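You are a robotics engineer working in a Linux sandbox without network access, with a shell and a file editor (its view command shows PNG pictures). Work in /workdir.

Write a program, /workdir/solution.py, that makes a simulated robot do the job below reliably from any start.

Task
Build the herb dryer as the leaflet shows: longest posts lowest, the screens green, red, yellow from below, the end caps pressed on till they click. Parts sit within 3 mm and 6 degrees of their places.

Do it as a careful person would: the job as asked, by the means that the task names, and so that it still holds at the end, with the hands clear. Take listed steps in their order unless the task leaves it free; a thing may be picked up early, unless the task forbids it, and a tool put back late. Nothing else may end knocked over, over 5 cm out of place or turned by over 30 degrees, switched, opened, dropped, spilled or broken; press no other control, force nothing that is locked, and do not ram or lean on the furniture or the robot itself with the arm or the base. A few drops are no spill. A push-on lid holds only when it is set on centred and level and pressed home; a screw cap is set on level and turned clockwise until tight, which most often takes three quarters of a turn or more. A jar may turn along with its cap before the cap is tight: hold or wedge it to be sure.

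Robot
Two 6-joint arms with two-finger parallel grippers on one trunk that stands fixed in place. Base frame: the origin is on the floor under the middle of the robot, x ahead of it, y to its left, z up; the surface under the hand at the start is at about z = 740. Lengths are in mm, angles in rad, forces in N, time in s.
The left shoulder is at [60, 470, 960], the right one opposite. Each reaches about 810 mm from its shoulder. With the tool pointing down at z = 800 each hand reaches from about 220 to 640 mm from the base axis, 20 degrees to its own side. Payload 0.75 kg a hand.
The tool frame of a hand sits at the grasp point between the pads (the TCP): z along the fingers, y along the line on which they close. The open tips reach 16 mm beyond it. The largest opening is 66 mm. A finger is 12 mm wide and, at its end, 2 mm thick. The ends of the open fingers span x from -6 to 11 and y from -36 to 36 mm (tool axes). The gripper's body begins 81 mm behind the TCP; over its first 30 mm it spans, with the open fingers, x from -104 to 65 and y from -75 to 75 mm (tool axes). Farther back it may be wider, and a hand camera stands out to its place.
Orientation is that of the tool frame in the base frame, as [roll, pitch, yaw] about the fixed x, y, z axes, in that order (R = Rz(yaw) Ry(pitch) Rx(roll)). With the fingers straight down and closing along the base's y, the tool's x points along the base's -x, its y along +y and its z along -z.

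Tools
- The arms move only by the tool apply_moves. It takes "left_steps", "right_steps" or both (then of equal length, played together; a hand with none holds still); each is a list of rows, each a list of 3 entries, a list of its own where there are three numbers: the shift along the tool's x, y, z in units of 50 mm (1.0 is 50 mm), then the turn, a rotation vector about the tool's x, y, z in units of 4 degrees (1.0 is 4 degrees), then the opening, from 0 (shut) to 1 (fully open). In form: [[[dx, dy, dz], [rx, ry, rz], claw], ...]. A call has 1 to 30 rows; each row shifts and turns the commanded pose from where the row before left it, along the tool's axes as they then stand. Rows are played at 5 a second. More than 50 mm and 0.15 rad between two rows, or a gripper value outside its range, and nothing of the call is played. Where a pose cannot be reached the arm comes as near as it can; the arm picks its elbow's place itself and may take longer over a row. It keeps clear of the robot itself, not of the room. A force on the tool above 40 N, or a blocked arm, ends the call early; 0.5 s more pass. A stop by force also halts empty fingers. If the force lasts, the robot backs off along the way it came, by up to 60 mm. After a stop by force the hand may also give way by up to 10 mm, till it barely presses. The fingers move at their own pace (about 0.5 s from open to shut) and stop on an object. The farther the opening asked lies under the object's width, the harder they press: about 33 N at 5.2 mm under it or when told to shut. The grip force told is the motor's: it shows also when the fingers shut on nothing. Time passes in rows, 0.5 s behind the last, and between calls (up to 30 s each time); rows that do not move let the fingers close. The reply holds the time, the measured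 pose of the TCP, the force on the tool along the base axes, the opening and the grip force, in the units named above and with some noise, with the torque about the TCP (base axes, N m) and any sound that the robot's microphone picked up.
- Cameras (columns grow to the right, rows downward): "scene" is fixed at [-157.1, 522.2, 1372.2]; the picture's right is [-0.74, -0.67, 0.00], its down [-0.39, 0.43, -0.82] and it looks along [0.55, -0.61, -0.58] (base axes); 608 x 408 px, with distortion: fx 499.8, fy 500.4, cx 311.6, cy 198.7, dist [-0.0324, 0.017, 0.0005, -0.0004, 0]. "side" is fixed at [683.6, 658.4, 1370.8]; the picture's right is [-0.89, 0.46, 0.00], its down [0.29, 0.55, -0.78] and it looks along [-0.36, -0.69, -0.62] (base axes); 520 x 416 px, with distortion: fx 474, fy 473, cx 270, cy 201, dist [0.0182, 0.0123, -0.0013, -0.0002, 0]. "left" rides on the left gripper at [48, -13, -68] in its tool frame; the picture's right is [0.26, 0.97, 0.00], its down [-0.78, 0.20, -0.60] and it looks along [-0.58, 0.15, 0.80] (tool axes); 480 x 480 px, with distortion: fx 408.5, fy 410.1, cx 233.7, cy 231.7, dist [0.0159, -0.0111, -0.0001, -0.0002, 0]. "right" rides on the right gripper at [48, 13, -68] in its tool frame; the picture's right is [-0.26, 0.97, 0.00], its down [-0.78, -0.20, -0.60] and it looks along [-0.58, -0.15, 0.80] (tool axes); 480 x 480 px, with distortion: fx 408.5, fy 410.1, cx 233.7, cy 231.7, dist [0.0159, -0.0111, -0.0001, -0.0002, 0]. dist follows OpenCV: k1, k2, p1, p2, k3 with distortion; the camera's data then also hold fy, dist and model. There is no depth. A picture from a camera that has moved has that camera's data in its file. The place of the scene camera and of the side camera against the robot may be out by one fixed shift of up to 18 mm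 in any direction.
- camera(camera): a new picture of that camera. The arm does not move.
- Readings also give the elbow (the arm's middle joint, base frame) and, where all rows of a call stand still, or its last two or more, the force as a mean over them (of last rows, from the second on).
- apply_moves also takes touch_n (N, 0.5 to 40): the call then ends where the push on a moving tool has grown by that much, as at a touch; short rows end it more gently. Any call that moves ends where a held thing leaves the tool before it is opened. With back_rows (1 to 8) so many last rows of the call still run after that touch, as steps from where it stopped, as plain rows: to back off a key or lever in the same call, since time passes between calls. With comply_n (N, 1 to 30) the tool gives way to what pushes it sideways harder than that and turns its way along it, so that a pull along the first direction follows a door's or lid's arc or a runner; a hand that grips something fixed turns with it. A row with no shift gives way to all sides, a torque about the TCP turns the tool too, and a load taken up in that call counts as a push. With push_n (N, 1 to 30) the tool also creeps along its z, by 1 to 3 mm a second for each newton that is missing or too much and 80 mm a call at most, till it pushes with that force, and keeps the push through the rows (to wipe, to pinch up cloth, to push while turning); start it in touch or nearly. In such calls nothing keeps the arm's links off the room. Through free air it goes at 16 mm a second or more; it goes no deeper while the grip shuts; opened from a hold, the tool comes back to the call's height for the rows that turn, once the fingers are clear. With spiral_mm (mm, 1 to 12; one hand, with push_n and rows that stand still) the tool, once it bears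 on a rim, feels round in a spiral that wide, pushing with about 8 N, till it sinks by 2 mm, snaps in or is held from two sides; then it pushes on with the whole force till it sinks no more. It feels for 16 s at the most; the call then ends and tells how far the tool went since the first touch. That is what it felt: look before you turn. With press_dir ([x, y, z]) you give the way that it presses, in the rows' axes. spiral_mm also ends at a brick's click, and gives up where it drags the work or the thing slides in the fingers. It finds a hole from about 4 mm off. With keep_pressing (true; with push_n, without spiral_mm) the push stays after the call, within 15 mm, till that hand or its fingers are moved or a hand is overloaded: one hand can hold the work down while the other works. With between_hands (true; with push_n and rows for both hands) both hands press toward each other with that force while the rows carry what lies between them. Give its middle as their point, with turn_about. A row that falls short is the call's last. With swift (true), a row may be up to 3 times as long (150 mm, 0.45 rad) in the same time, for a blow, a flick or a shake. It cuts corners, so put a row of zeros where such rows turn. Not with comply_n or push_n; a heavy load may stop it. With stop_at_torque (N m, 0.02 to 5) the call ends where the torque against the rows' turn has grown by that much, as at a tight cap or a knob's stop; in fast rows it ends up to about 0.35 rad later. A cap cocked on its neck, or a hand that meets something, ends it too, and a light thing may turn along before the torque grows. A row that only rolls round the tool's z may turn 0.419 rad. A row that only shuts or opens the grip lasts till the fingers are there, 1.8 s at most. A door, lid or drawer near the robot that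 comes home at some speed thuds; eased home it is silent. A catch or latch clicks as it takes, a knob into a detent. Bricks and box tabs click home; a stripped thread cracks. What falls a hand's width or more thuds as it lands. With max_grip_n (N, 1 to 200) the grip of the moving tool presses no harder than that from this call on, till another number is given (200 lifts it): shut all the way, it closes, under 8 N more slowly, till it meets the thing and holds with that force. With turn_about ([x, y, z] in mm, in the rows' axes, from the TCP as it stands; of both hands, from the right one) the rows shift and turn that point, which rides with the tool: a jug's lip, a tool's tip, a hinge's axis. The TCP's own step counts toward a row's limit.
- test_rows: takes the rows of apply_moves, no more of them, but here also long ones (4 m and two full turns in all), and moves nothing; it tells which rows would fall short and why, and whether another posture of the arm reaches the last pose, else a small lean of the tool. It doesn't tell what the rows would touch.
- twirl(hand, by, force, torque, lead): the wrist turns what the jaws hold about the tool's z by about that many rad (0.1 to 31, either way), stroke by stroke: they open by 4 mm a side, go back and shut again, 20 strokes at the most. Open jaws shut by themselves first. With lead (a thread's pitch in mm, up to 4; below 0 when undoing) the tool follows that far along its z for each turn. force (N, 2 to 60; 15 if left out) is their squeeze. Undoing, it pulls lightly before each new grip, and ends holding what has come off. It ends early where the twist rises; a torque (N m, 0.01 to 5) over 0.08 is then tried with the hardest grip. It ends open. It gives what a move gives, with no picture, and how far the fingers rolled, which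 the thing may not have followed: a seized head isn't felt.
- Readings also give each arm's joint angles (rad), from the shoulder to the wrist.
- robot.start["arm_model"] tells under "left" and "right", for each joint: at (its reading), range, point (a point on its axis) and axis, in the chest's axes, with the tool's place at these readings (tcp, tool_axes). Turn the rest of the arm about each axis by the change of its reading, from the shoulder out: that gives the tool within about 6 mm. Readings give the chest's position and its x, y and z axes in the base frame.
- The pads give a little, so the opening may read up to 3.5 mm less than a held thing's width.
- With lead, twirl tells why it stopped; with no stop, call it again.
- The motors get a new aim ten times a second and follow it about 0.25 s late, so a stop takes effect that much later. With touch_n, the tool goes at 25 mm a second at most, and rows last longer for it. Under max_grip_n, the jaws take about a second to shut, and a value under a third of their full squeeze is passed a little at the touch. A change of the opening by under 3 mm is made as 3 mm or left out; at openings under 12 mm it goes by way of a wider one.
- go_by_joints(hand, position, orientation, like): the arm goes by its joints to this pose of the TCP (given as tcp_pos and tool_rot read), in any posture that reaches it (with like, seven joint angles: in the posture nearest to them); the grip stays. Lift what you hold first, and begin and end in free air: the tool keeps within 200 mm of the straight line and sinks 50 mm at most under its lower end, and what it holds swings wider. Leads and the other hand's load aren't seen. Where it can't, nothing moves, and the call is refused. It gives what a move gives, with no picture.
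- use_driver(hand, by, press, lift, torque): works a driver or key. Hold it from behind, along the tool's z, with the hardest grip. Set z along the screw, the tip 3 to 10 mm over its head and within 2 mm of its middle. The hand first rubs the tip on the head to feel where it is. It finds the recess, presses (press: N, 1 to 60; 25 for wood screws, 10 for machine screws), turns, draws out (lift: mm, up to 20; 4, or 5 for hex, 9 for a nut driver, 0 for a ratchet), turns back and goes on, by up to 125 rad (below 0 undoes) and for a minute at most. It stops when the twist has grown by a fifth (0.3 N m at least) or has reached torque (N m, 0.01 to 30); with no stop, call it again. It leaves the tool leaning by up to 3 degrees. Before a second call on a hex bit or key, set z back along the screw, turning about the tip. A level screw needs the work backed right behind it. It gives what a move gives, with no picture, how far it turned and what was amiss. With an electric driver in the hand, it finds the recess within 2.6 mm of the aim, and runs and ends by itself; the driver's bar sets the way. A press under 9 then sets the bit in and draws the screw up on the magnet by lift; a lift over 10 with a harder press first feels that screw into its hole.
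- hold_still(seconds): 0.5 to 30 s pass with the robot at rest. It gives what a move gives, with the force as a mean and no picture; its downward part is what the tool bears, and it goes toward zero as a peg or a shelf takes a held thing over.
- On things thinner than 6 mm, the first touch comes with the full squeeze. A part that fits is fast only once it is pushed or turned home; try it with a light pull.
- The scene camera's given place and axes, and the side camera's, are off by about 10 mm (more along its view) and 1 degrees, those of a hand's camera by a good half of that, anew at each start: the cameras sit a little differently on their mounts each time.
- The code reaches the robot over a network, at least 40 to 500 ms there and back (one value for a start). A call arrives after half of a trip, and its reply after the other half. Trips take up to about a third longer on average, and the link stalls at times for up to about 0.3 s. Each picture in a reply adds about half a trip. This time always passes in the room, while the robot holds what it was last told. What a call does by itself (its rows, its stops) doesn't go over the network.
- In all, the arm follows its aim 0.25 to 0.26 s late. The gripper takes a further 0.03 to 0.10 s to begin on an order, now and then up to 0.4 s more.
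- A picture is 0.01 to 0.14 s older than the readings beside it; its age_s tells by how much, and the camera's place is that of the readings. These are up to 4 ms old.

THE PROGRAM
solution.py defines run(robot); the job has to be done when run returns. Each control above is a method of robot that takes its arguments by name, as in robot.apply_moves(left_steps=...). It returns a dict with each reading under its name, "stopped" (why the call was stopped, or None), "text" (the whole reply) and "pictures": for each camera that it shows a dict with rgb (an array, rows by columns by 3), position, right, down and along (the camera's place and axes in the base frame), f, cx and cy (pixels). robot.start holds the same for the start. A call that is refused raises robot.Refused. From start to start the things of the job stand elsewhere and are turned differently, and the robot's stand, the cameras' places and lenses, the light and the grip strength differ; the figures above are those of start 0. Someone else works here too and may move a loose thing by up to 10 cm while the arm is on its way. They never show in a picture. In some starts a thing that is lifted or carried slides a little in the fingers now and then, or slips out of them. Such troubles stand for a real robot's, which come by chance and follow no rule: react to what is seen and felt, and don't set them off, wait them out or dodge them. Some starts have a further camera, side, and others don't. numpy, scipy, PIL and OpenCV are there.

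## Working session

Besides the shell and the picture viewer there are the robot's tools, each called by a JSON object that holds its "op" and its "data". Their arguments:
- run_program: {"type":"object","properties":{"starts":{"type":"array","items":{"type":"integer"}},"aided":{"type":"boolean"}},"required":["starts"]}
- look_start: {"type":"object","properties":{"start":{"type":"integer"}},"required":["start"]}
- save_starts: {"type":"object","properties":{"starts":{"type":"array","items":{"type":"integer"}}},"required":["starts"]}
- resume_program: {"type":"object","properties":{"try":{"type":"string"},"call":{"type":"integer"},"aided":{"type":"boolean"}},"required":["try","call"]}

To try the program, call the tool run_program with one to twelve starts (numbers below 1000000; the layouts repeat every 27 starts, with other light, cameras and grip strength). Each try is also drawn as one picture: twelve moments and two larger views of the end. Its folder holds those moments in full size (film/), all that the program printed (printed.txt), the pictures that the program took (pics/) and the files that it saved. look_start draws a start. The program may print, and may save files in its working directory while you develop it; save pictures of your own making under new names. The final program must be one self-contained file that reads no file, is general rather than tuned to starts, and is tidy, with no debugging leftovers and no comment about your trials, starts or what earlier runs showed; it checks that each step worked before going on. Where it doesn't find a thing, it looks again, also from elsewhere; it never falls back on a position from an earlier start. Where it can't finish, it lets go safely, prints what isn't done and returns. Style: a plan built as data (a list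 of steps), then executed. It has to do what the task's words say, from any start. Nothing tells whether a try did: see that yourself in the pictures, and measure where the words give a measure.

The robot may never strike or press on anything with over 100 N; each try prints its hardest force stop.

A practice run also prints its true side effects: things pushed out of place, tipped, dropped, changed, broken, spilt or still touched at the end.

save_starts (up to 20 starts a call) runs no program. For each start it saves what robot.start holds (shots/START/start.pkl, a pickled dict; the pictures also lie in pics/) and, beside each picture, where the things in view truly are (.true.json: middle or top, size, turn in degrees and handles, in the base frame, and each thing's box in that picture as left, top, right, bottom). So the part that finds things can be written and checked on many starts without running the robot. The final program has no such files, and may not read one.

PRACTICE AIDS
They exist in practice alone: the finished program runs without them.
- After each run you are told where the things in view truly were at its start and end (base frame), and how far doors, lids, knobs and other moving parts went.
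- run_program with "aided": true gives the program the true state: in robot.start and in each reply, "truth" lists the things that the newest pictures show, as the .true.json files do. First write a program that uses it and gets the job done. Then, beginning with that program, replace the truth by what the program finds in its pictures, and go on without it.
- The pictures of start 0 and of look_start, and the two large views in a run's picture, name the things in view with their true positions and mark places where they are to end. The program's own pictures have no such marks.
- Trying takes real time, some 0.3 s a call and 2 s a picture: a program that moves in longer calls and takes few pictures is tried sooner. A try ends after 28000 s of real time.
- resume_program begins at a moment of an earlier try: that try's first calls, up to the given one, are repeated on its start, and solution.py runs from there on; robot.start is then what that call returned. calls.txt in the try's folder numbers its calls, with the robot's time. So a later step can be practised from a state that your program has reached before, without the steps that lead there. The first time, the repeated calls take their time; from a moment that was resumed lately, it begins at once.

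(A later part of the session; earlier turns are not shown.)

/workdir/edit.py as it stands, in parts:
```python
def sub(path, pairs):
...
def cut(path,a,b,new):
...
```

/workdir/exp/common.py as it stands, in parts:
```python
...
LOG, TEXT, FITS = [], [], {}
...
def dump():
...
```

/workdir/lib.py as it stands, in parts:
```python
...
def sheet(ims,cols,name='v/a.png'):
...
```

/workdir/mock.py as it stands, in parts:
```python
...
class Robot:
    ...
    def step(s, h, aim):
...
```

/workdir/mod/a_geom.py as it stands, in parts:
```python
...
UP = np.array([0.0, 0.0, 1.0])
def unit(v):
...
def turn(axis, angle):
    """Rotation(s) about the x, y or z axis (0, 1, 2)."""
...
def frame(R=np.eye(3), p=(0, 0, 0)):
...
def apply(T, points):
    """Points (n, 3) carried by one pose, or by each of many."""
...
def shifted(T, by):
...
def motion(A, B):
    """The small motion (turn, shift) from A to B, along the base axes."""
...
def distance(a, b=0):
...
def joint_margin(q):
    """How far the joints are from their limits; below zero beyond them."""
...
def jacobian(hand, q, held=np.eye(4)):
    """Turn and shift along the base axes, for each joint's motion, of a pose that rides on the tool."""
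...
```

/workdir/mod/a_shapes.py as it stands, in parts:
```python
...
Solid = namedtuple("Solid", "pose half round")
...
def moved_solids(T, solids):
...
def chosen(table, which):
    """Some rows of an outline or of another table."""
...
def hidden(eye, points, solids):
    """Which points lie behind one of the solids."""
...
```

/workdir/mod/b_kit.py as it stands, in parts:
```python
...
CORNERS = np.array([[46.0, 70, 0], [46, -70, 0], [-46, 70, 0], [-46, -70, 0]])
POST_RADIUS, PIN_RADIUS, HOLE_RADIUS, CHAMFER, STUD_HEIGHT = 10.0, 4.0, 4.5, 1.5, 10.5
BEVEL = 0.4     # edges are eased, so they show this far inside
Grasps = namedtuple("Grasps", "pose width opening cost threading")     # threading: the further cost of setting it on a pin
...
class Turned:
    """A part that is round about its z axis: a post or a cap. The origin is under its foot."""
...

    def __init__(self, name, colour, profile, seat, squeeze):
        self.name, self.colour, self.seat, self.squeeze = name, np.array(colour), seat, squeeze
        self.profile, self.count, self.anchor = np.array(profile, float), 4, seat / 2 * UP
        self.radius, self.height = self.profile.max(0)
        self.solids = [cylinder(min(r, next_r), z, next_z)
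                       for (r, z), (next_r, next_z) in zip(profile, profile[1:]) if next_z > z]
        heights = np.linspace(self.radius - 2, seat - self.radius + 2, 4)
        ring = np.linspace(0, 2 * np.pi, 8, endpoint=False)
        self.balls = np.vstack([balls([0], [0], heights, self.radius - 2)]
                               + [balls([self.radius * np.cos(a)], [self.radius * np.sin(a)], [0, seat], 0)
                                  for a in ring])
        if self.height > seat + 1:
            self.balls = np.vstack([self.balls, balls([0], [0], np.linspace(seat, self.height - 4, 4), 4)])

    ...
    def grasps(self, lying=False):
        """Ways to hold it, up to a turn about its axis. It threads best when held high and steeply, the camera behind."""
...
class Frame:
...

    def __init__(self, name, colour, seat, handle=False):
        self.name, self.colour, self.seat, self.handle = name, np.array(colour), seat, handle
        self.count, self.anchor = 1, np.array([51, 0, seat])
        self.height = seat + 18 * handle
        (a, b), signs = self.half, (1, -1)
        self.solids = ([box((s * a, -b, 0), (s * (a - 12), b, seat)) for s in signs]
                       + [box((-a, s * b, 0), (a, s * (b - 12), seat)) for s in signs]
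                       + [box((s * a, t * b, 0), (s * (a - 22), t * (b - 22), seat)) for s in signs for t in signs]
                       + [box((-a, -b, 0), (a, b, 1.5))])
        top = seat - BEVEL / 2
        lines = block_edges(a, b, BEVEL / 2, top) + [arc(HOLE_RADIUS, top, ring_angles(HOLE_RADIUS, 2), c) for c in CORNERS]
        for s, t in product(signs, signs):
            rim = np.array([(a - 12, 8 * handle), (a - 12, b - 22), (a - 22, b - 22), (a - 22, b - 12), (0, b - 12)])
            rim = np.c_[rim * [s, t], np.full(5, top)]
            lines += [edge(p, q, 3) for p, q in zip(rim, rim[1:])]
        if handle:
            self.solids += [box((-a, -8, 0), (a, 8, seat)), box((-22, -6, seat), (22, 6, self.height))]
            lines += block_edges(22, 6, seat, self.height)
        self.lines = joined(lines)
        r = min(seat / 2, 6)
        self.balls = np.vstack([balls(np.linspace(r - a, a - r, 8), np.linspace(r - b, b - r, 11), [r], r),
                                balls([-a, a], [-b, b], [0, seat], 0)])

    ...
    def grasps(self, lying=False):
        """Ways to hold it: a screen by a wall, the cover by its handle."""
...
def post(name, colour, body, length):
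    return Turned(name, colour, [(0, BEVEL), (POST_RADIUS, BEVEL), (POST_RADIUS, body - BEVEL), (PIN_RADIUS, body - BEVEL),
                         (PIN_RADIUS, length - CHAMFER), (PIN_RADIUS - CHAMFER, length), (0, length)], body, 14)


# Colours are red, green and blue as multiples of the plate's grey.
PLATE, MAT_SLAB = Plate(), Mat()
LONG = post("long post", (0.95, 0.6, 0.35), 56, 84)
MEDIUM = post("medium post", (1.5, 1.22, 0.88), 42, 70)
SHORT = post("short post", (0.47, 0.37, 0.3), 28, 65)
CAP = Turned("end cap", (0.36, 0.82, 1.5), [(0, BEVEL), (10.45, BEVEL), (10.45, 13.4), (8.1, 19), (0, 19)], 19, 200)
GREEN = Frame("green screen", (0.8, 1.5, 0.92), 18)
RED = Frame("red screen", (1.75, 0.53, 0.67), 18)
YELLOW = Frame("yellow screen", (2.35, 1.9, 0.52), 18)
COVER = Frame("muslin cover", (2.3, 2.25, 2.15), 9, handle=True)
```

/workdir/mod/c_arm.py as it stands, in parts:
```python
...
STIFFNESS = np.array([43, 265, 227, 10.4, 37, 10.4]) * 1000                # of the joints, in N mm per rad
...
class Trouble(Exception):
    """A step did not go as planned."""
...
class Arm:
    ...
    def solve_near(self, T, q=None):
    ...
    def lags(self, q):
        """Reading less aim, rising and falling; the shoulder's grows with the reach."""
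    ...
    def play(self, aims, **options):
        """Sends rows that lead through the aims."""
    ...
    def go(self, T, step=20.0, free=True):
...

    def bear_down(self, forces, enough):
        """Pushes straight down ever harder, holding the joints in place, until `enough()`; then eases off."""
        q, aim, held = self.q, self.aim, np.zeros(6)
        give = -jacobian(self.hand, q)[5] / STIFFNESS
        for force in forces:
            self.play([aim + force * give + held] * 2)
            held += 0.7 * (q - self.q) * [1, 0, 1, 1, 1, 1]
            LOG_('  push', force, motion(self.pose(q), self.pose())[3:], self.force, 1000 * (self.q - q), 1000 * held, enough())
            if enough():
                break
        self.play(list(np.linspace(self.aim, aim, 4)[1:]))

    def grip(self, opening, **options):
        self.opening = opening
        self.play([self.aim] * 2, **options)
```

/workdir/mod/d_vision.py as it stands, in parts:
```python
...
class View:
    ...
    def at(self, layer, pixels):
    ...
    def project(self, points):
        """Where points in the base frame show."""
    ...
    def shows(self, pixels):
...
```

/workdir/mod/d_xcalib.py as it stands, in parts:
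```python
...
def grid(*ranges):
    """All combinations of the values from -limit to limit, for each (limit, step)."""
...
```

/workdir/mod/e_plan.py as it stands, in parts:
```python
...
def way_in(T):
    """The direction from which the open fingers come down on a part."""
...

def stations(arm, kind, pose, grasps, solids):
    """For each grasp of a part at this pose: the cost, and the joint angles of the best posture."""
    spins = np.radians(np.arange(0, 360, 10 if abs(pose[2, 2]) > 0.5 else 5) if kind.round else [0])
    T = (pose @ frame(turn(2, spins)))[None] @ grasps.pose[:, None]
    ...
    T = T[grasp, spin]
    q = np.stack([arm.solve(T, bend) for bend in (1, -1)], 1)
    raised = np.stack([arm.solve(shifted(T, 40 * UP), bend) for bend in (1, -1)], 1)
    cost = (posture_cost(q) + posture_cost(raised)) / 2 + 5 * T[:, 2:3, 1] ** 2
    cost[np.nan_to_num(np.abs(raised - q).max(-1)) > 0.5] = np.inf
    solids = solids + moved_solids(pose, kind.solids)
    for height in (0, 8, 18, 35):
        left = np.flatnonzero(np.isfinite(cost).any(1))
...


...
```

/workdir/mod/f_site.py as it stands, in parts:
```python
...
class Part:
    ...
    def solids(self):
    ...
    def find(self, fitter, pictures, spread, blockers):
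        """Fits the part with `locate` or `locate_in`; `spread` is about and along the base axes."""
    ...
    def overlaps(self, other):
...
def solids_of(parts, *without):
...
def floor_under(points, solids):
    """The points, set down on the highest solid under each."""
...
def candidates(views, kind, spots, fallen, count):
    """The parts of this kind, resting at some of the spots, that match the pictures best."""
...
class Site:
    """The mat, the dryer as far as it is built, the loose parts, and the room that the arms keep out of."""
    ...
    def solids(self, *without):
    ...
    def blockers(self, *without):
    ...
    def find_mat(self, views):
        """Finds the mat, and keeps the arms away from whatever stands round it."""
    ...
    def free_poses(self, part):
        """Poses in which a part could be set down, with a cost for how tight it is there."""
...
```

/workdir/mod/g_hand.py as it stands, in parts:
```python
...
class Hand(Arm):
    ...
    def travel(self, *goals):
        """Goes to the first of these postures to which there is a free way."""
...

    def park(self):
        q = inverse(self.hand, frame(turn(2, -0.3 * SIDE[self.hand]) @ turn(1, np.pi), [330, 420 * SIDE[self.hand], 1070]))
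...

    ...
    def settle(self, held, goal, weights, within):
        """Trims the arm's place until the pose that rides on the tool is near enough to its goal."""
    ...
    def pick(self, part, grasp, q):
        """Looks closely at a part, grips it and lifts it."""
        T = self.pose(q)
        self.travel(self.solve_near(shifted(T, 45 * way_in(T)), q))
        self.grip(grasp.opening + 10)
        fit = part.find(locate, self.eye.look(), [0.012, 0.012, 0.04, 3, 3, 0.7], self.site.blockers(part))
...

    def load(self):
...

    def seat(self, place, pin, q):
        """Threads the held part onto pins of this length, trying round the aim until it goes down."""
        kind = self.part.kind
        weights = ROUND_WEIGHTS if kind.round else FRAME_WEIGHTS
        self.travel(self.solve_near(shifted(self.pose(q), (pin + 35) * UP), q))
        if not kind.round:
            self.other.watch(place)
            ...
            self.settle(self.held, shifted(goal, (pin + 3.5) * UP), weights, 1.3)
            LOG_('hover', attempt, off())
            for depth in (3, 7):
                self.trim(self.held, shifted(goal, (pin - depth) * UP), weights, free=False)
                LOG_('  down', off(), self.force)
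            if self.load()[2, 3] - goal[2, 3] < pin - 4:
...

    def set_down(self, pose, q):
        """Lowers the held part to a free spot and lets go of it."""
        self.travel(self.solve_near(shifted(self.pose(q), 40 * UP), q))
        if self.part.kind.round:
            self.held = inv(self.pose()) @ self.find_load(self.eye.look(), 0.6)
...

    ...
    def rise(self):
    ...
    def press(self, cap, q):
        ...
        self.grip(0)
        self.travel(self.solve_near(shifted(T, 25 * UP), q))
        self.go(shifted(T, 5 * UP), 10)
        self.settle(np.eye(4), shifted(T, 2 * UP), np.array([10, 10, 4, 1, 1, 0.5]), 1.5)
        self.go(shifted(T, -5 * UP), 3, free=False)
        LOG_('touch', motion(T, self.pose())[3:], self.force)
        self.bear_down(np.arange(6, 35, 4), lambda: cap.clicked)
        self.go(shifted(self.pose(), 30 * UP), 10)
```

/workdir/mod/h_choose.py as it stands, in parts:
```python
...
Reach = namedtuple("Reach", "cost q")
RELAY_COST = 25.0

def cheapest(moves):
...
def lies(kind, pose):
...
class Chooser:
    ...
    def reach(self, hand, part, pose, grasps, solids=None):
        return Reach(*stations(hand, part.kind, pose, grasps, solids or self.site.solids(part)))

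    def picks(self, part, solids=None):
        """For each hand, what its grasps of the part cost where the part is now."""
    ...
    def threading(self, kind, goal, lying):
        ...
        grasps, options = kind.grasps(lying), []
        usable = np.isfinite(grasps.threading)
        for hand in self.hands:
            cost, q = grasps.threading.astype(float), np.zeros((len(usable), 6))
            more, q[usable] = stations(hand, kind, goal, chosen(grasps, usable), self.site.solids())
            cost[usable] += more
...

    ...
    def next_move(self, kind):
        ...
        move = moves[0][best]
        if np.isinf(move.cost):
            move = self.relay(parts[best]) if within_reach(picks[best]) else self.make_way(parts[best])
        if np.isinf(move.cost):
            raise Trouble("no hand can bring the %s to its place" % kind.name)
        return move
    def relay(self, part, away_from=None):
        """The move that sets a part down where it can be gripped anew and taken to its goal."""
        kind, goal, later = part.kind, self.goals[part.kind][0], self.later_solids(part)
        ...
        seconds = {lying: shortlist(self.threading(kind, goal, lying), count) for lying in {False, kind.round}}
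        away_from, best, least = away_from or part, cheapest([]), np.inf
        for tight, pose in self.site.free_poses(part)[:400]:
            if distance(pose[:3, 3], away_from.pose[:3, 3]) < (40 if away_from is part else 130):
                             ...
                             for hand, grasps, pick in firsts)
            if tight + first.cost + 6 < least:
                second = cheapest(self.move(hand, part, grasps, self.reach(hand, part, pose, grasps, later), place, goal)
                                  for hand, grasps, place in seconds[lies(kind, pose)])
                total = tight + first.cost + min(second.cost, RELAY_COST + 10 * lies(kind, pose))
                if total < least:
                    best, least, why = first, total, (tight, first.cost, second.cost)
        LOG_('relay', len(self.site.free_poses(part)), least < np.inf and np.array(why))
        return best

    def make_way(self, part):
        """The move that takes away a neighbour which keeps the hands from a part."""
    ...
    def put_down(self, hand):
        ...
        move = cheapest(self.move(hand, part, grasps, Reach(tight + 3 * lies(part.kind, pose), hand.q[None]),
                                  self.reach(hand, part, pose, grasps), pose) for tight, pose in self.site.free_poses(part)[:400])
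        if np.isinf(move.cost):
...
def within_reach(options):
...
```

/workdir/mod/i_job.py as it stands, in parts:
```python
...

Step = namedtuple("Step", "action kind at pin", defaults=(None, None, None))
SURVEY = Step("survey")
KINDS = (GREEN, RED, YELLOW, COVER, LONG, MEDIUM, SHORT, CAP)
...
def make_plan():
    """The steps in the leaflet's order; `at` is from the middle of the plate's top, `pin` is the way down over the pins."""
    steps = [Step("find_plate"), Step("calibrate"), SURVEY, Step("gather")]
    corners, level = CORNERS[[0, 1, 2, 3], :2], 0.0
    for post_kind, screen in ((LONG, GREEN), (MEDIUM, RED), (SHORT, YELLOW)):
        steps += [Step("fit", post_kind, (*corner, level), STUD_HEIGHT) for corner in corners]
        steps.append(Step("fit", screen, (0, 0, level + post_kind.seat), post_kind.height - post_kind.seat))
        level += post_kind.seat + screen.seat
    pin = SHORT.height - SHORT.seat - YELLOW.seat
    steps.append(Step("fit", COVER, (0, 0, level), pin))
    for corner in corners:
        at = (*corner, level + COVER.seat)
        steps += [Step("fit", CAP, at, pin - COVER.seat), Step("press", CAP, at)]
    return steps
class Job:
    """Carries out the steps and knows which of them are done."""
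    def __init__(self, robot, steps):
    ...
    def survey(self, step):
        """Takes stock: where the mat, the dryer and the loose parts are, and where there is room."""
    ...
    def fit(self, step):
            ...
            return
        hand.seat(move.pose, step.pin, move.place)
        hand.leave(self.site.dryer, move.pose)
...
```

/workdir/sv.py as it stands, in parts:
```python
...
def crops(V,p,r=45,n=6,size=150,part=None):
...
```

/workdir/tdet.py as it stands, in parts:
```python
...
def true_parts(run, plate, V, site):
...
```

```bash
cd /workdir && cat > t20.py <<'E'
from tdet import *
ims=[]
def lying(k,m,a):
    a=unit(a); R=turn(2,np.arctan2(a[1],a[0]))@turn(1,np.arccos(a[2])); return Part(k,frame(R,np.array(m)-R[:,2]*k.height/2))
for run,k,m,a in [('014_start49',MEDIUM,[639.5,64.2,750.3],[1,0,0]),('014_start49',MEDIUM,[379.9,-487.7,761.6],[-1,0,0]),('014_start38',MEDIUM,[638,190,750],[1,0,0]),('014_start38',MEDIUM,[676.1,-282.6,750.1],[.2,1,0]),('014_start32',MEDIUM,[631.2,205.5,748.6],[1,0,.1]),('014_start42',MEDIUM,[694.3,-180.3,750.5],[-.1,-1,0]),('014_start46',CAP,[339.8,-9.1,761.1],[0,0,1]),('014_start43',CAP,[352.3,-319.5,761.1],[0,0,1])]:
    V,plate,truth=survey(run,0); p=lying(k,m,a)
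    c=crops(V,p.middle,45 if k is not CAP else 22,4,170); d=crops(V,p.middle,45 if k is not CAP else 22,4,170,p)
    ims+=c+d[:3]
sheet(ims,7)
E
OMP_NUM_THREADS=1 python t20.py
```

```text
(no output)
```

View /workdir/v/a.png

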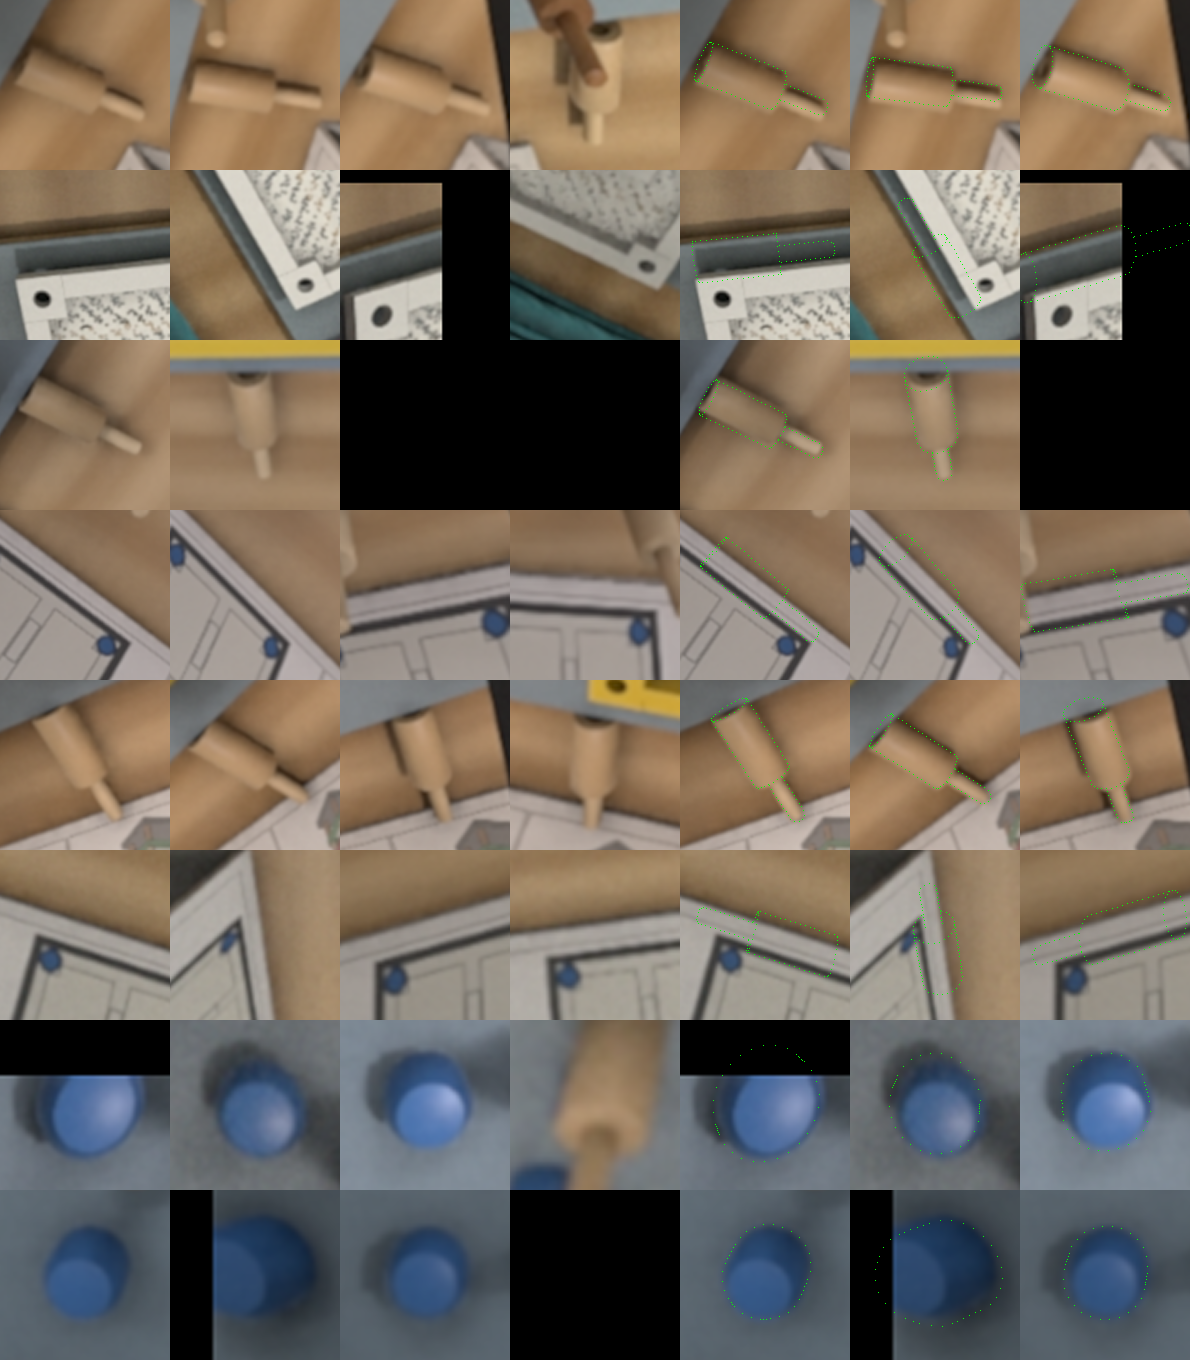

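```bash
cd /workdir && mkdir -p cache && cat > tcache.py <<'E'
from tdet import *
LOG_=lambda *a:None
import lib; lib.LOG_=LOG_
for run in sys.argv[1:]:
    V,plate,truth=survey(run,0); P=true_parts(run,plate,V,None)
    site=Site(); site.dryer=[Part(PLATE,plate)]; site.find_mat(V)
    points = apply(site.mat.pose, np.c_[grid((290, 3), (510, 3)), np.zeros(193 * 341)]); out=[]
    site.loose=[p for p in P if p.upright]
    spots=floor_under(points, site.mat.solids+site.blockers()); blockers=site.blockers()
    for p in site.loose:
        f=p.find(locate_in,V,[.002,.002,.06,3,3,.5],site.blockers(p)); p.pose=f.pose; out.append((p.kind.name,f.pose,f.share,f.seen,'true'))
    caps=candidates(V,CAP,spots,False,7)
    for i,p in enumerate(caps):
        f=p.find(locate_in,V,[.002,.002,.06,3,3,.5],blockers); p.pose=f.pose; out.append((p.kind.name,f.pose,f.share,f.seen,'cap'))
    for p in P:
        if not p.upright:
            f=p.find(locate_in,V,[.02,.02,.06,3,3,1],blockers); out.append((p.kind.name,f.pose,f.share,f.seen,'true'))
    for kind in (LONG,MEDIUM,SHORT,CAP):
        for p in candidates(V,kind,spots,True,8):
            for tilt,sink in ((.002,.5),(.12,4)):
                f=p.find(locate_in,V,[tilt,tilt,.06,3,3,sink],blockers); out.append((kind.name,f.pose,f.share,f.seen,'cand'))
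    pickle.dump((out,site.mat.pose,[(p.kind.name,p.pose) for p in P]),open(f'cache/{run}.pkl','wb'))
E
export OMP_NUM_THREADS=1; (ls runs | grep "^01[34]" | xargs -P2 -n1 python tcache.py > /tmp/tcache.txt 2>&1 &) ; grep -n "yellow\|TROUBLE" runs/013_start23/log.txt | cut -c1-260 | tail -12; grep -n "cover\|TROUBLE\|!!" runs/013_start6/log.txt | cut -c1-260 | tail -14
```

```text
288: 591  772.2 == yellow screen left cost 16.52 [555.1 167.  769.9] up [-0. -0.  1.] to [ 510.5 -139.7  934. ] [0. 0. 1.] tilt 55 [-51.   14.5  21. ] 30 [-0.3  0.8  1.6 -1.3  1.   2.2] [-0.8  1.   0.5 -0.8  0.9  1. ]
292: 601  788.8 TROUBLE the left arm has no free way
300: 652  848.3 == yellow screen left cost 17.85 [556.  168.  770.3] up [ 0. -0.  1.] to [ 510.5 -139.7  934. ] [0. 0. 1.] tilt 55 [-51.   14.5  21. ] 30 [-0.3  0.8  1.6 -1.3  1.   2.2] [-0.8  1.   0.5 -0.8  0.9  1. ]
304: 663  865.8 TROUBLE the left arm has no free way
312: 713  924.2 == yellow screen left cost 18.57 [555.5 166.7 770.1] up [-0. -0.  1.] to [ 510.5 -139.7  934. ] [0. 0. 1.] tilt 55 [-51.   14.5  21. ] 30 [-0.3  0.8  1.6 -1.3  1.   2.2] [-0.8  1.   0.5 -0.8  0.9  1. ]
316: 723  940.9 TROUBLE the left arm has no free way
317: 725  943.0 TROUBLE there is no room for the yellow screen
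318: 727  945.1 TROUBLE there is no room for the yellow screen
319: 729  947.2 TROUBLE there is no room for the yellow screen
320: 731  949.4 TROUBLE there is no room for the yellow screen
321: 733  951.5 TROUBLE there is no room for the yellow screen
330:<run_path>.Trouble: there is no room for the yellow screen
355: 780  984.2 TROUBLE the right arm has no free way
356: 784  989.1 !! apply_moves stopped in row 4 (right hand): the held thing left the tool; the commanded pose is now the measured one []
357: 784  989.1 TROUBLE the right arm was stopped: stopped in row 4 (right hand): the held thing left the tool; the commanded pose is now the measured one
360: 829 1040.7 == muslin cover right cost 10.34 [ 468.1 -297.3  774.5] up [-0. -0.  1.] to [566.    7.7 952. ] [0. 0. 1.] tilt 65 [-5.8  0.  27.4] 30 [ 0.7  0.6  2.3  0.7 -1.  -0.2] [ 1.   1.   0.7 -1.1  1.   1.3]
413: 935 1164.2 !! apply_moves None ['heard: snap']
446: 995 1230.5 !! apply_moves None ['heard: snap']
473:1043 1288.1 TROUBLE an end cap did not click
546:1192 1451.0 !! apply_moves None ['heard: snap']
569:1232 1483.1 !! apply_moves stopped in row 1 (left hand): the force on the tool passed its limit at 44 N (the readings are from after the stop); the commanded pose is now the measured one []
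570:1232 1483.1 TROUBLE the left arm was stopped: stopped in row 1 (left hand): the force on the tool passed its limit at 44 N (the readings are from after the stop); the commanded pose is now the measured one
571:1235 1487.2 TROUBLE there is no room for the end cap
572:1237 1490.1 TROUBLE there is no room for the end cap
573:1239 1493.0 TROUBLE there is no room for the end cap
574:1241 1495.8 TROUBLE there is no room for the end cap
```

```bash
cd /workdir && python - <<'E'
from edit import *
cut('mod/c_arm.py','    def bear_down(','    def grip(','''    def bear_down(self, enough):
        """Pushes straight down ever harder until `enough()`, then eases off. The shoulder drives; the other joints
        get just what the push asks of them, so that their friction holds them still."""
        q, (rising, falling) = self.q, self.lags(self.q)
        rest, give = q - (rising + falling) / 2, -jacobian(self.hand, q)[5] / STIFFNESS
        driven = np.where(np.arange(6) == 1, q - rising, rest)
        for force in np.arange(4, 35, 3):
            self.play([driven + force * give] * 2)
            strayed = motion(self.pose(q), self.pose())[3:]
            LOG_('  push', force, strayed, self.force, 1000 * (self.q - q), enough())
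            if enough() or distance(self.force) > 34 or distance(strayed[:2]) > 5 or strayed[2] < -7:
                break
        self.play(list(np.linspace(self.aim, rest, 4)[1:]))

''')
sub('mod/g_hand.py',[('''        self.go(shifted(T, 5 * UP), 10)
        self.settle(np.eye(4), shifted(T, 2 * UP), np.array([10, 10, 4, 1, 1, 0.5]), 1.5)
        self.go(shifted(T, -5 * UP), 3, free=False)
        LOG_('touch', motion(T, self.pose())[3:], self.force)
        self.bear_down(np.arange(6, 35, 4), lambda: cap.clicked)
''','''        self.go(shifted(T, 7 * UP), 10)
        self.settle(np.eye(4), shifted(T, 4 * UP), np.array([10, 10, 4, 1, 1, 0.5]), 1.5)
        self.go(shifted(T, -4 * UP), 3, free=False)
        LOG_('touch', motion(T, self.pose())[3:], self.force)
        self.bear_down(lambda: cap.clicked)
'''),
('''        self.travel(self.solve_near(shifted(T, 25 * UP), q))
''','''        self.travel_over(q, (25, 15))
'''),
('''        T = self.pose(q)
        self.travel(self.solve_near(shifted(T, 45 * way_in(T)), q))
''','''        T = self.pose(q)
        self.travel_over(q, (45, 35), way_in(T))
'''),
('''    def park(self):''','''    def travel_over(self, q, heights, way=UP):
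        """Goes to the first of these heights over a posture that can be reached."""
        goals = [self.solve_near(shifted(self.pose(q), height * way), q) for height in heights]
        self.travel(*(goal for goal in goals if joint_margin(goal) > 0.01 and np.abs(goal - q).max() < 1))

    def park(self):'''),
('''    def seat(self, place, pin, q):
        """Threads the held part onto pins of this length, trying round the aim until it goes down."""
        kind = self.part.kind
''','''    def seat(self, place, q):
        """Threads the held part onto its pins, trying round the aim until it goes down."""
        kind, pin = self.part.kind, self.part.kind.pin
'''),
('''        self.travel(self.solve_near(shifted(self.pose(q), (pin + 35) * UP), q))
''','''        self.travel_over(q, pin + np.array([35, 25, 17]))
'''),
('''            LOG_('hover', attempt, off())
''','''            LOG_('hover', attempt, off())
            if self.load()[2, 3] - goal[2, 3] > pin + 9:
                raise Trouble("something is in the way of the %s" % kind.name)
'''),
('''        self.travel(self.solve_near(shifted(self.pose(q), 40 * UP), q))
''','''        self.travel_over(q, (40, 30))
'''),
])
sub('mod/e_plan.py',[('def stations(arm, kind, pose, grasps, solids):','def stations(arm, kind, pose, grasps, solids, rise=40):'),
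('shifted(T, 40 * UP)','shifted(T, rise * UP)'),('''    solids = solids + moved_solids(pose, kind.solids)
''',''),
('''the cost, and the joint angles of the best posture."""''','''the cost, and the joint angles of the best posture from which it can rise."""''')])
sub('mod/h_choose.py',[('''        return Reach(*stations(hand, part.kind, pose, grasps, solids or self.site.solids(part)))''',
'''        solids = (solids or self.site.solids(part)) + moved_solids(pose, part.kind.solids)
        return Reach(*stations(hand, part.kind, pose, grasps, solids))'''),
('''        usable = np.isfinite(grasps.threading)
''','''        usable, solids = np.isfinite(grasps.threading), self.site.solids() + moved_solids(goal, kind.solids)
'''),
('chosen(grasps, usable), self.site.solids())','chosen(grasps, usable), solids, kind.pin + 22)'),
('''        if np.isinf(move.cost):
            move = self.relay(parts[best]) if within_reach(picks[best]) else self.make_way(parts[best])
''','''        if not within_reach(picks[best]):
            move = self.make_way(parts[best])
        elif move.cost > AWKWARD:
            move = cheapest([move._replace(cost=move.cost + 4), self.relay(parts[best])])
'''),
('RELAY_COST = 25.0','AWKWARD, RELAY_COST = 14.0, 25.0'),
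('''        """The move that sets a part down where it can be gripped anew and taken to its goal."""''','''        """The move that sets a part down where it can be gripped anew and taken to its goal, at the cost of both."""'''),
('''        away_from, best, least = away_from or part, cheapest([]), np.inf
''','''        away_from, best = away_from or part, cheapest([])
'''),
('if tight + first.cost + 6 < least:','if tight + first.cost + 6 < best.cost:'),
('''                total = tight + first.cost + min(second.cost, RELAY_COST + 10 * lies(kind, pose))
                if total < least:
                    best, least, why = first, total, (tight, first.cost, second.cost)
        LOG_('relay', len(self.site.free_poses(part)), least < np.inf and np.array(why))
''','''                total = tight + first.cost + min(second.cost, RELAY_COST + 10 * lies(kind, pose))
                best = cheapest([best, first._replace(cost=total)])
        LOG_('relay', best.cost)
'''),
('''                                  self.reach(hand, part, pose, grasps), pose) for tight, pose in self.site.free_poses(part)[:400])''',
'''                                  Reach(*stations(hand, part.kind, pose, grasps, self.site.solids())), pose)
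                        for tight, pose in self.site.free_poses(part)[:400])'''),
])
sub('mod/i_job.py',[('"action kind at pin", defaults=(None, None, None)','"action kind at", defaults=(None, None)'),
('''plate's top, `pin` is the way down over the pins."""''','''plate's top."""'''),
('corners, level = CORNERS[[0, 1, 2, 3], :2], 0.0','corners, level = CORNERS[:, :2], 0.0'),
('(*corner, level), STUD_HEIGHT)','(*corner, level))'),
('(0, 0, level + post_kind.seat), post_kind.height - post_kind.seat))','(0, 0, level + post_kind.seat)))'),
('''    pin = SHORT.height - SHORT.seat - YELLOW.seat
''',''),('(0, 0, level), pin))','(0, 0, level)))'),('Step("fit", CAP, at, pin - COVER.seat)','Step("fit", CAP, at)'),
('hand.seat(move.pose, step.pin, move.place)','hand.seat(move.pose, move.place)')])
sub('mod/b_kit.py',[('''    def __init__(self, name, colour, profile, seat, squeeze):
        self.name, self.colour, self.seat, self.squeeze = name, np.array(colour), seat, squeeze''','''    def __init__(self, name, colour, profile, seat, pin, squeeze):
        self.name, self.colour, self.seat, self.pin, self.squeeze = name, np.array(colour), seat, pin, squeeze'''),
('''    def __init__(self, name, colour, seat, handle=False):
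        self.name, self.colour, self.seat, self.handle = name, np.array(colour), seat, handle''','''    def __init__(self, name, colour, seat, pin, handle=False):
        self.name, self.colour, self.seat, self.pin, self.handle = name, np.array(colour), seat, pin, handle'''),
('''    return Turned(name, colour, [(0, BEVEL), (POST_RADIUS, BEVEL), (POST_RADIUS, body - BEVEL), (PIN_RADIUS, body - BEVEL),
                         (PIN_RADIUS, length - CHAMFER), (PIN_RADIUS - CHAMFER, length), (0, length)], body, 14)''',
'''    profile = [(0, BEVEL), (POST_RADIUS, BEVEL), (POST_RADIUS, body - BEVEL), (PIN_RADIUS, body - BEVEL),
               (PIN_RADIUS, length - CHAMFER), (PIN_RADIUS - CHAMFER, length), (0, length)]
    return Turned(name, colour, profile, seat=body, pin=STUD_HEIGHT, squeeze=14)'''),
("# Colours are red, green and blue as multiples of the plate's grey.","# Colours are red, green and blue as multiples of the plate's grey. The next part rests at the height\n# `seat`; `pin` is how far a part slides down over the pins that it is set on."),
('(0, 19)], 19, 200)','(0, 19)],\n             seat=19, pin=10, squeeze=200)'),
('(0.8, 1.5, 0.92), 18)','(0.8, 1.5, 0.92), seat=18, pin=28)'),('(1.75, 0.53, 0.67), 18)','(1.75, 0.53, 0.67), seat=18, pin=28)'),
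('(2.35, 1.9, 0.52), 18)','(2.35, 1.9, 0.52), seat=18, pin=37)'),('2.15), 9, handle=True)','2.15), seat=9, pin=19, handle=True)')])
E
grep -h -A1 "== .*post.*up \[ *-\?[01]\.[0-9]* *-\?[0-9.]* *-\?0\.[0-9]* *\]" runs/013*/log.txt | grep -v "^--" | cut -c1-120; cat /tmp/tcache.txt; ls cache
```

```text
 359  555.2 == medium post right cost 10.39 [ 694.4 -239.6  750.4] up [ 1. -0.  0.] to [372.   92.3 761.6] [0.5 0.9 0. ]
 366  570.2 pick 0.77 102.08 [-0.9 -0.2  1. ]
 385  598.4 == medium post left cost 9.90 [388.3 123.8 761.6] up [0.5 0.9 0. ] to [ 462.2 -110.7  846. ] [0. 0. 1.] tilt
 392  610.5 pick 0.92 132.82 [-0.7 -0.6  0.4]
 443  755.1 == medium post left cost 15.46 [637.8 308.5 761.6] up [-0.1 -1.   0. ] to [ 474.3 -108.   846. ] [0. 0. 1.] 
 447  762.5 pick 0.58 114.72 [6.2 1.6 0.2]
 512  897.6 == medium post right cost 11.18 [ 707.9 -296.7  749.2] up [1.  0.1 0. ] to [ 410.9 -183.8  761.6] [-1.  0.  
 518  912.4 pick 0.94 111.16 [0.9 0.6 1.7]
 537  944.3 == medium post right cost 9.76 [ 377.5 -183.2  761.6] up [-1.  0.  0.] to [ 474.3 -108.   846. ] [0. 0. 1.] 
 543  955.4 pick 0.93 49.82 [-0.3 -1.6  0.3]
 353  485.1 == medium post left cost 13.84 [644.8 141.9 749.9] up [1.  0.2 0. ] to [ 326.5 -148.   761.7] [ 0.1 -1.   0.
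 360  498.1 pick 0.77 113.87 [ 2.5 -0.1  0.4]
 382  529.1 == medium post right cost 10.78 [ 330.3 -183.8  761.7] up [ 0.1 -1.   0. ] to [ 447.  -148.8  846. ] [0. 0. 
 392  544.2 pick 0.98 57.31 [0.4 2.2 1.5]
 366  474.7 == medium post right cost 12.68 [ 756.  -306.1  750.7] up [1.  0.2 0. ] to [407.3 -18.1 761.8] [-0.3  1.   0
 373  486.6 pick 0.92 110.14 [-0.4  1.5  0.7]
 392  511.1 == medium post left cost 11.17 [398.3  16.2 761.8] up [-0.3  1.   0. ] to [520.3 -62.5 846. ] [0. 0. 1.] til
 398  520.5 pick 0.93 124.44 [ 6.2 -2.4  2. ]
```

```bash
cd /workdir && cat >> exp/common.py <<'E'
SNAPS = []
def snapshot(job, why):
    P = lambda p: p and (p.kind.name, p.pose.copy(), p.clicked); s = job.site
    SNAPS.append(dict(why=why, call=len(LOG), mat=s.mat and s.mat.pose, dryer=[P(p) for p in s.dryer], loose=[P(p) for p in s.loose], racks=s.racks,
        room=None if s.room is None else s.room.astype(np.float16), keep_out=[tuple(x) for x in s.keep_out], unsure=s.unsure,
        hands=[dict(q=h.q, aim=h.aim, offsets=h.offsets, base=h.base, held=h.held, width=h.width, opening=h.opening, pinched=h.pinched, lag=h.lag.copy(), way=h.way,
                    part=P(h.part), grasp=h.grasp and tuple(h.grasp), mount=h.eye.mount, greys=[np.median(h.eye.greys or [np.ones(3)], axis=0)]) for h in job.hands]))
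_do = Job.do
def _spy_do(self, step):
    snapshot(self, 'before %s %s' % (step.action, step.kind and step.kind.name))
    try: _do(self, step)
    except Exception as e:
        snapshot(self, 'after %r' % e); raise
Job.do = _spy_do
_dump = dump
def dump():
    _dump(); pickle.dump(SNAPS, open('snaps.pkl', 'wb'))
E
cat >> sv.py <<'E'
KN={k.name:k for k in KINDS+(PLATE,)}
def snaps(run): return pickle.load(open(f'runs/{run}/snaps.pkl','rb'))
def load_job(run,n):
    """The Job as it was at snapshot n of a run (it cannot move)."""
    S=snaps(run)[n]
    class R:
        class Refused(Exception): pass
        start=pickle.load(open('shots/0/start.pkl','rb'))
    job=Job(R(),make_plan()); s=job.site
    def P(x):
        if not x: return None
        p=Part(KN[x[0]],x[1]); p.clicked=x[2]; return p
    s.mat=None if S['mat'] is None else Part(MAT_SLAB,S['mat']); s.dryer=[P(x) for x in S['dryer']]; s.loose=[P(x) for x in S['loose']]
    s.racks,s.room,s.keep_out,s.unsure=S['racks'],None if S['room'] is None else S['room'].astype(np.float32),[Solid(*x) for x in S['keep_out']],S['unsure']
    for h,d in zip(job.hands,S['hands']):
        d=dict(d); h.eye.mount=d.pop('mount'); h.eye.greys=d.pop('greys'); h.part=P(d.pop('part')); g=d.pop('grasp'); h.grasp=g and Grasps(*g); h.__dict__.update(d)
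    job.finished={x for x in job.steps if x.kind is None}
    return job
E
sleep 420; cat /tmp/tcache.txt; ls cache
```

```text
013_start0.pkl
013_start12.pkl
013_start17.pkl
013_start23.pkl
013_start3.pkl
013_start6.pkl
014_start30.pkl
014_start32.pkl
```

```bash
cd /workdir; ls cache; pgrep -fa tcache | head -3; cat > tfeat.py <<'E'
from tdet import *
def inner(part):
    k=part.kind
    return apply(part.pose, np.outer(np.linspace(5,k.seat-5,5),UP))
def ratios(V,part,blockers):
    out=[]
    for v in V:
        eye=v.pose[:3,3]; P=inner(part); side=unit(np.cross(part.pose[:3,2],eye-part.middle))
        P=np.vstack([P+s*side for s in (-5.5,0,5.5)]); px=v.project(P); ok=v.shows(px)&~hidden(eye,P,blockers)
        out.append(np.log((v.at(v.image,px[ok])+4)/(v.grey*part.kind.colour+4)))
    return np.vstack(out)
if __name__=='__main__':
  rows=[]
  for f in sorted(glob.glob('cache/*.pkl')):
    run=f[6:-4]; V,plate,_=survey(run,0); out,mat,P=pickle.load(open(f,'rb')); P=[Part(KN[n],T) for n,T in P]
    caps=[]
    for n,T,sh,seen,lab in out:
        p=Part(KN[n],T)
        if lab=='cap' and sh>0.5 and all(distance(p.middle,c.middle)>15 for c in caps): caps.append(p)
    P+=caps
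    for n,T,sh,seen,lab in out:
        p=Part(KN[n],T)
        if not p.kind.round: continue
        near=[t for t in P if t.kind is p.kind and distance(t.middle,p.middle)<8 and t.pose[:3,2]@T[:3,2]>0.95]
        over=any(p.overlaps(t) for t in P if t not in near)
        r=ratios(V,p,solids_of([t for t in P if distance(t.middle,p.middle)>15]))
        rows.append((run,n,bool(near),over,p.upright,sh,seen,r,p.middle,T[:3,2],lab))
  pickle.dump(rows,open('/tmp/rows.pkl','wb'))
E
OMP_NUM_THREADS=1 python tfeat.py; cat > t21.py <<'E'
from lib import *
rows=pickle.load(open('/tmp/rows.pkl','rb'))
for n in ('long post','medium post','short post','end cap'):
  for up in (True,False):
    R=[r for r in rows if r[1]==n and r[2] and r[4]==up and len(r[7]) and r[10]!='cand']
    if not R: continue
    c=np.array([np.median(r[7]-r[7].mean(1,keepdims=True),0) for r in R]); s=np.array([np.median(r[7].mean(1)) for r in R])
    w=np.array([np.percentile(distance(r[7]-r[7].mean(1,keepdims=True)-np.median(c,0)),80) for r in R])
    print(n,up,len(R),'chroma',np.median(c,0),'sd',c.std(0),'shade',np.percentile(s,[0,50,100]),'p80',np.percentile(w,[50,90,100]),'share',np.percentile([r[5] for r in R],[0,10,50,100]))
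E
python t21.py
```

```text
013_start0.pkl
013_start12.pkl
013_start17.pkl
013_start23.pkl
013_start3.pkl
013_start6.pkl
014_start30.pkl
014_start32.pkl
014_start36.pkl
014_start38.pkl
014_start40.pkl
014_start41.pkl
014_start42.pkl
014_start43.pkl
014_start46.pkl
014_start47.pkl
014_start48.pkl
014_start49.pkl
long post True 72 chroma [-0.02 -0.01  0.03] sd [0.02 0.01 0.02] shade [-0.12  0.07  0.24] p80 [0.14 0.19 0.23] share [0.83 0.88 0.91 0.95]
medium post True 60 chroma [ 0.    0.   -0.01] sd [0.02 0.   0.02] shade [-0.43 -0.05  0.27] p80 [0.06 0.1  0.16] share [0.78 0.81 0.87 0.93]
medium post False 12 chroma [ 0.03  0.   -0.03] sd [0.01 0.   0.01] shade [-0.11  0.19  0.26] p80 [0.07 0.08 0.12] share [0.55 0.56 0.65 0.73]
short post True 64 chroma [-0.03 -0.02  0.05] sd [0.04 0.01 0.04] shade [-0.27  0.08  0.65] p80 [0.11 0.16 0.3 ] share [0.76 0.83 0.88 0.93]
short post False 8 chroma [ 0.03 -0.02 -0.  ] sd [0.02 0.   0.02] shade [0.01 0.23 0.48] p80 [0.15 0.18 0.18] share [0.72 0.75 0.77 0.82]
end cap True 115 chroma [ 0.25 -0.05 -0.21] sd [0.03 0.01 0.02] shade [-0.13  0.24  0.55] p80 [0.13 0.2  0.31] share [0.65 0.72 0.81 0.91]
```

```bash
cd /workdir && cat > t22.py <<'E'
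from lib import *
rows=pickle.load(open('/tmp/rows.pkl','rb'))
C={'long post':[-.01,-.01,.02],'medium post':[.015,0,-.015],'short post':[0,-.02,.02],'end cap':[.25,-.05,-.21]}
def tint(r,tol=0.2):
    x=r[7]; return ((distance(x-x.mean(1,keepdims=True)-C[r[1]])<tol)&(np.abs(x.mean(1)-0.1)<0.75)).sum()/(len(x)+1)
for n in C:
    print(n)
    for up in (True,False):
        R=[r for r in rows if r[1]==n and r[2] and r[4]==up and r[10]!='cand']
        if R: print('  true',up,'tint',np.percentile([tint(r) for r in R],[0,5,50]),'score',np.percentile([r[5]*tint(r)**.5 for r in R],[0,5,20,50]))
    F=sorted([r for r in rows if r[1]==n and not r[2] and not r[3]],key=lambda r:-r[5]*tint(r)**.5)
    for r in F[:9]: print('  false',r[0],'%.2f %.2f %.2f %d'%(r[5]*tint(r)**.5,r[5],tint(r),r[6]),r[8].round(),r[9].round(1))
print('true lying: best candidate')
for r in rows:
    if r[10]=='true' and not r[4]:
        c=[x for x in rows if x[0]==r[0] and x[10]=='cand' and x[1]==r[1] and distance(x[8],r[8])<8 and x[2]]
        print(r[0],r[1],'%.2f %.2f %d'%(r[5],tint(r),r[6]),['%.2f'%(x[5]) for x in c])
E
python t22.py
```

```text
long post
  true True tint [0.69 0.73 0.87] score [0.7  0.77 0.81 0.85]
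  false 013_start23 0.55 0.60 0.83 587 [ 747. -308.  745.] [-0.1  1.   0. ]
  false 014_start40 0.51 0.56 0.83 575 [ 645. -265.  749.] [ 0.1  1.  -0. ]
  false 014_start40 0.51 0.56 0.84 570 [ 648. -264.  746.] [ 0.1  1.  -0. ]
  false 013_start23 0.51 0.58 0.78 596 [ 740. -284.  750.] [-0.1  1.  -0. ]
  false 013_start23 0.50 0.57 0.78 557 [ 745. -349.  751.] [-0.  1. -0.]
  false 014_start41 0.50 0.56 0.77 683 [655. -21. 743.] [-0.   1.   0.1]
  false 013_start23 0.49 0.55 0.80 599 [ 743. -296.  748.] [-0.1  1.   0.1]
  false 014_start41 0.49 0.56 0.76 729 [654.  -7. 743.] [-0.   1.   0.1]
  false 013_start23 0.49 0.53 0.83 590 [ 742. -307.  750.] [-0.  1. -0.]
medium post
  true True tint [0.72 0.81 0.96] score [0.71 0.77 0.79 0.84]
  true False tint [0.79 0.81 0.92] score [0.52 0.52 0.53 0.61]
  false 014_start38 0.53 0.56 0.90 574 [697. -38. 745.] [-0.1 -1.   0. ]
  false 013_start17 0.53 0.53 0.99 440 [687.  42. 750.] [ 0.1 -1.  -0. ]
  false 014_start36 0.52 0.53 0.98 593 [ 639. -111.  749.] [0.1 1.  0. ]
  false 013_start17 0.52 0.52 0.99 447 [689.  41. 748.] [ 0.1 -1.   0. ]
  false 014_start49 0.52 0.52 0.99 442 [ 698. -284.  743.] [ 0.1  1.  -0.1]
  false 013_start17 0.52 0.52 0.99 423 [687.  30. 750.] [ 0.1 -1.  -0. ]
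  false 014_start36 0.51 0.55 0.88 475 [643. -43. 746.] [-0.  1.  0.]
  false 014_start36 0.51 0.51 0.99 603 [ 641. -112.  747.] [ 0.1  1.  -0. ]
  false 014_start36 0.51 0.58 0.76 478 [640. -42. 750.] [ 0.  1. -0.]
short post
  true True tint [0.63 0.77 0.95] score [0.69 0.76 0.79 0.85]
  true False tint [0.74 0.76 0.83] score [0.64 0.65 0.69 0.7 ]
  false 014_start36 0.45 0.48 0.91 173 [ 275. -280.  811.] [0. 0. 1.]
  false 013_start3 0.43 0.52 0.70 179 [338.  51. 812.] [-0. -0.  1.]
  false 014_start32 0.41 0.53 0.59 122 [ 182. -430.  742.] [0.1 1.  0.1]
  false 014_start32 0.32 0.38 0.71 113 [ 182. -432.  749.] [0.2 1.  0. ]
  false 014_start49 0.30 0.31 0.97 160 [219. 148. 749.] [ 0.1 -1.   0.1]
  false 014_start46 0.30 0.54 0.32 414 [ 739. -237.  771.] [0.2 0.  1. ]
  false 014_start49 0.29 0.53 0.29 195 [ 503. -498.  752.] [-1.  -0.1 -0. ]
  false 014_start41 0.28 0.43 0.44 352 [ 576. -263.  794.] [-0.3 -1.   0.1]
  false 014_start36 0.28 0.54 0.28 154 [ 328. -531.  750.] [-1.   0.1  0. ]
end cap
  true True tint [0.67 0.75 0.87] score [0.58 0.62 0.69 0.75]
  false 014_start43 0.15 0.42 0.13 61 [373.  42. 817.] [-0. -0.  1.]
true lying: best candidate
013_start12 medium post 0.71 0.96 381 ['0.71', '0.71']
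013_start17 medium post 0.65 0.86 348 []
013_start3 medium post 0.57 0.85 464 ['0.61', '0.56']
013_start6 medium post 0.73 0.95 367 ['0.64', '0.65']
014_start30 medium post 0.56 0.87 467 ['0.68', '0.55']
014_start32 medium post 0.60 0.82 575 ['0.56', '0.65']
014_start36 medium post 0.72 0.97 495 ['0.72', '0.68']
014_start38 medium post 0.68 0.90 143 []
014_start38 short post 0.81 0.87 221 ['0.81', '0.81']
014_start40 short post 0.79 0.74 344 ['0.81', '0.80']
014_start41 medium post 0.70 0.96 260 ['0.70', '0.67']
014_start41 short post 0.76 0.86 359 ['0.75', '0.76']
014_start42 medium post 0.65 0.79 340 ['0.69', '0.64']
014_start43 short post 0.77 0.83 355 ['0.77', '0.77']
014_start46 short post 0.82 0.86 414 ['0.82', '0.83']
014_start47 short post 0.78 0.80 328 ['0.58', '0.75']
014_start47 short post 0.72 0.79 499 ['0.71', '0.71']
014_start48 medium post 0.64 0.93 288 ['0.64', '0.57']
014_start48 short post 0.76 0.83 468 ['0.76', '0.74']
014_start49 medium post 0.55 0.93 425 ['0.60', '0.57']
```

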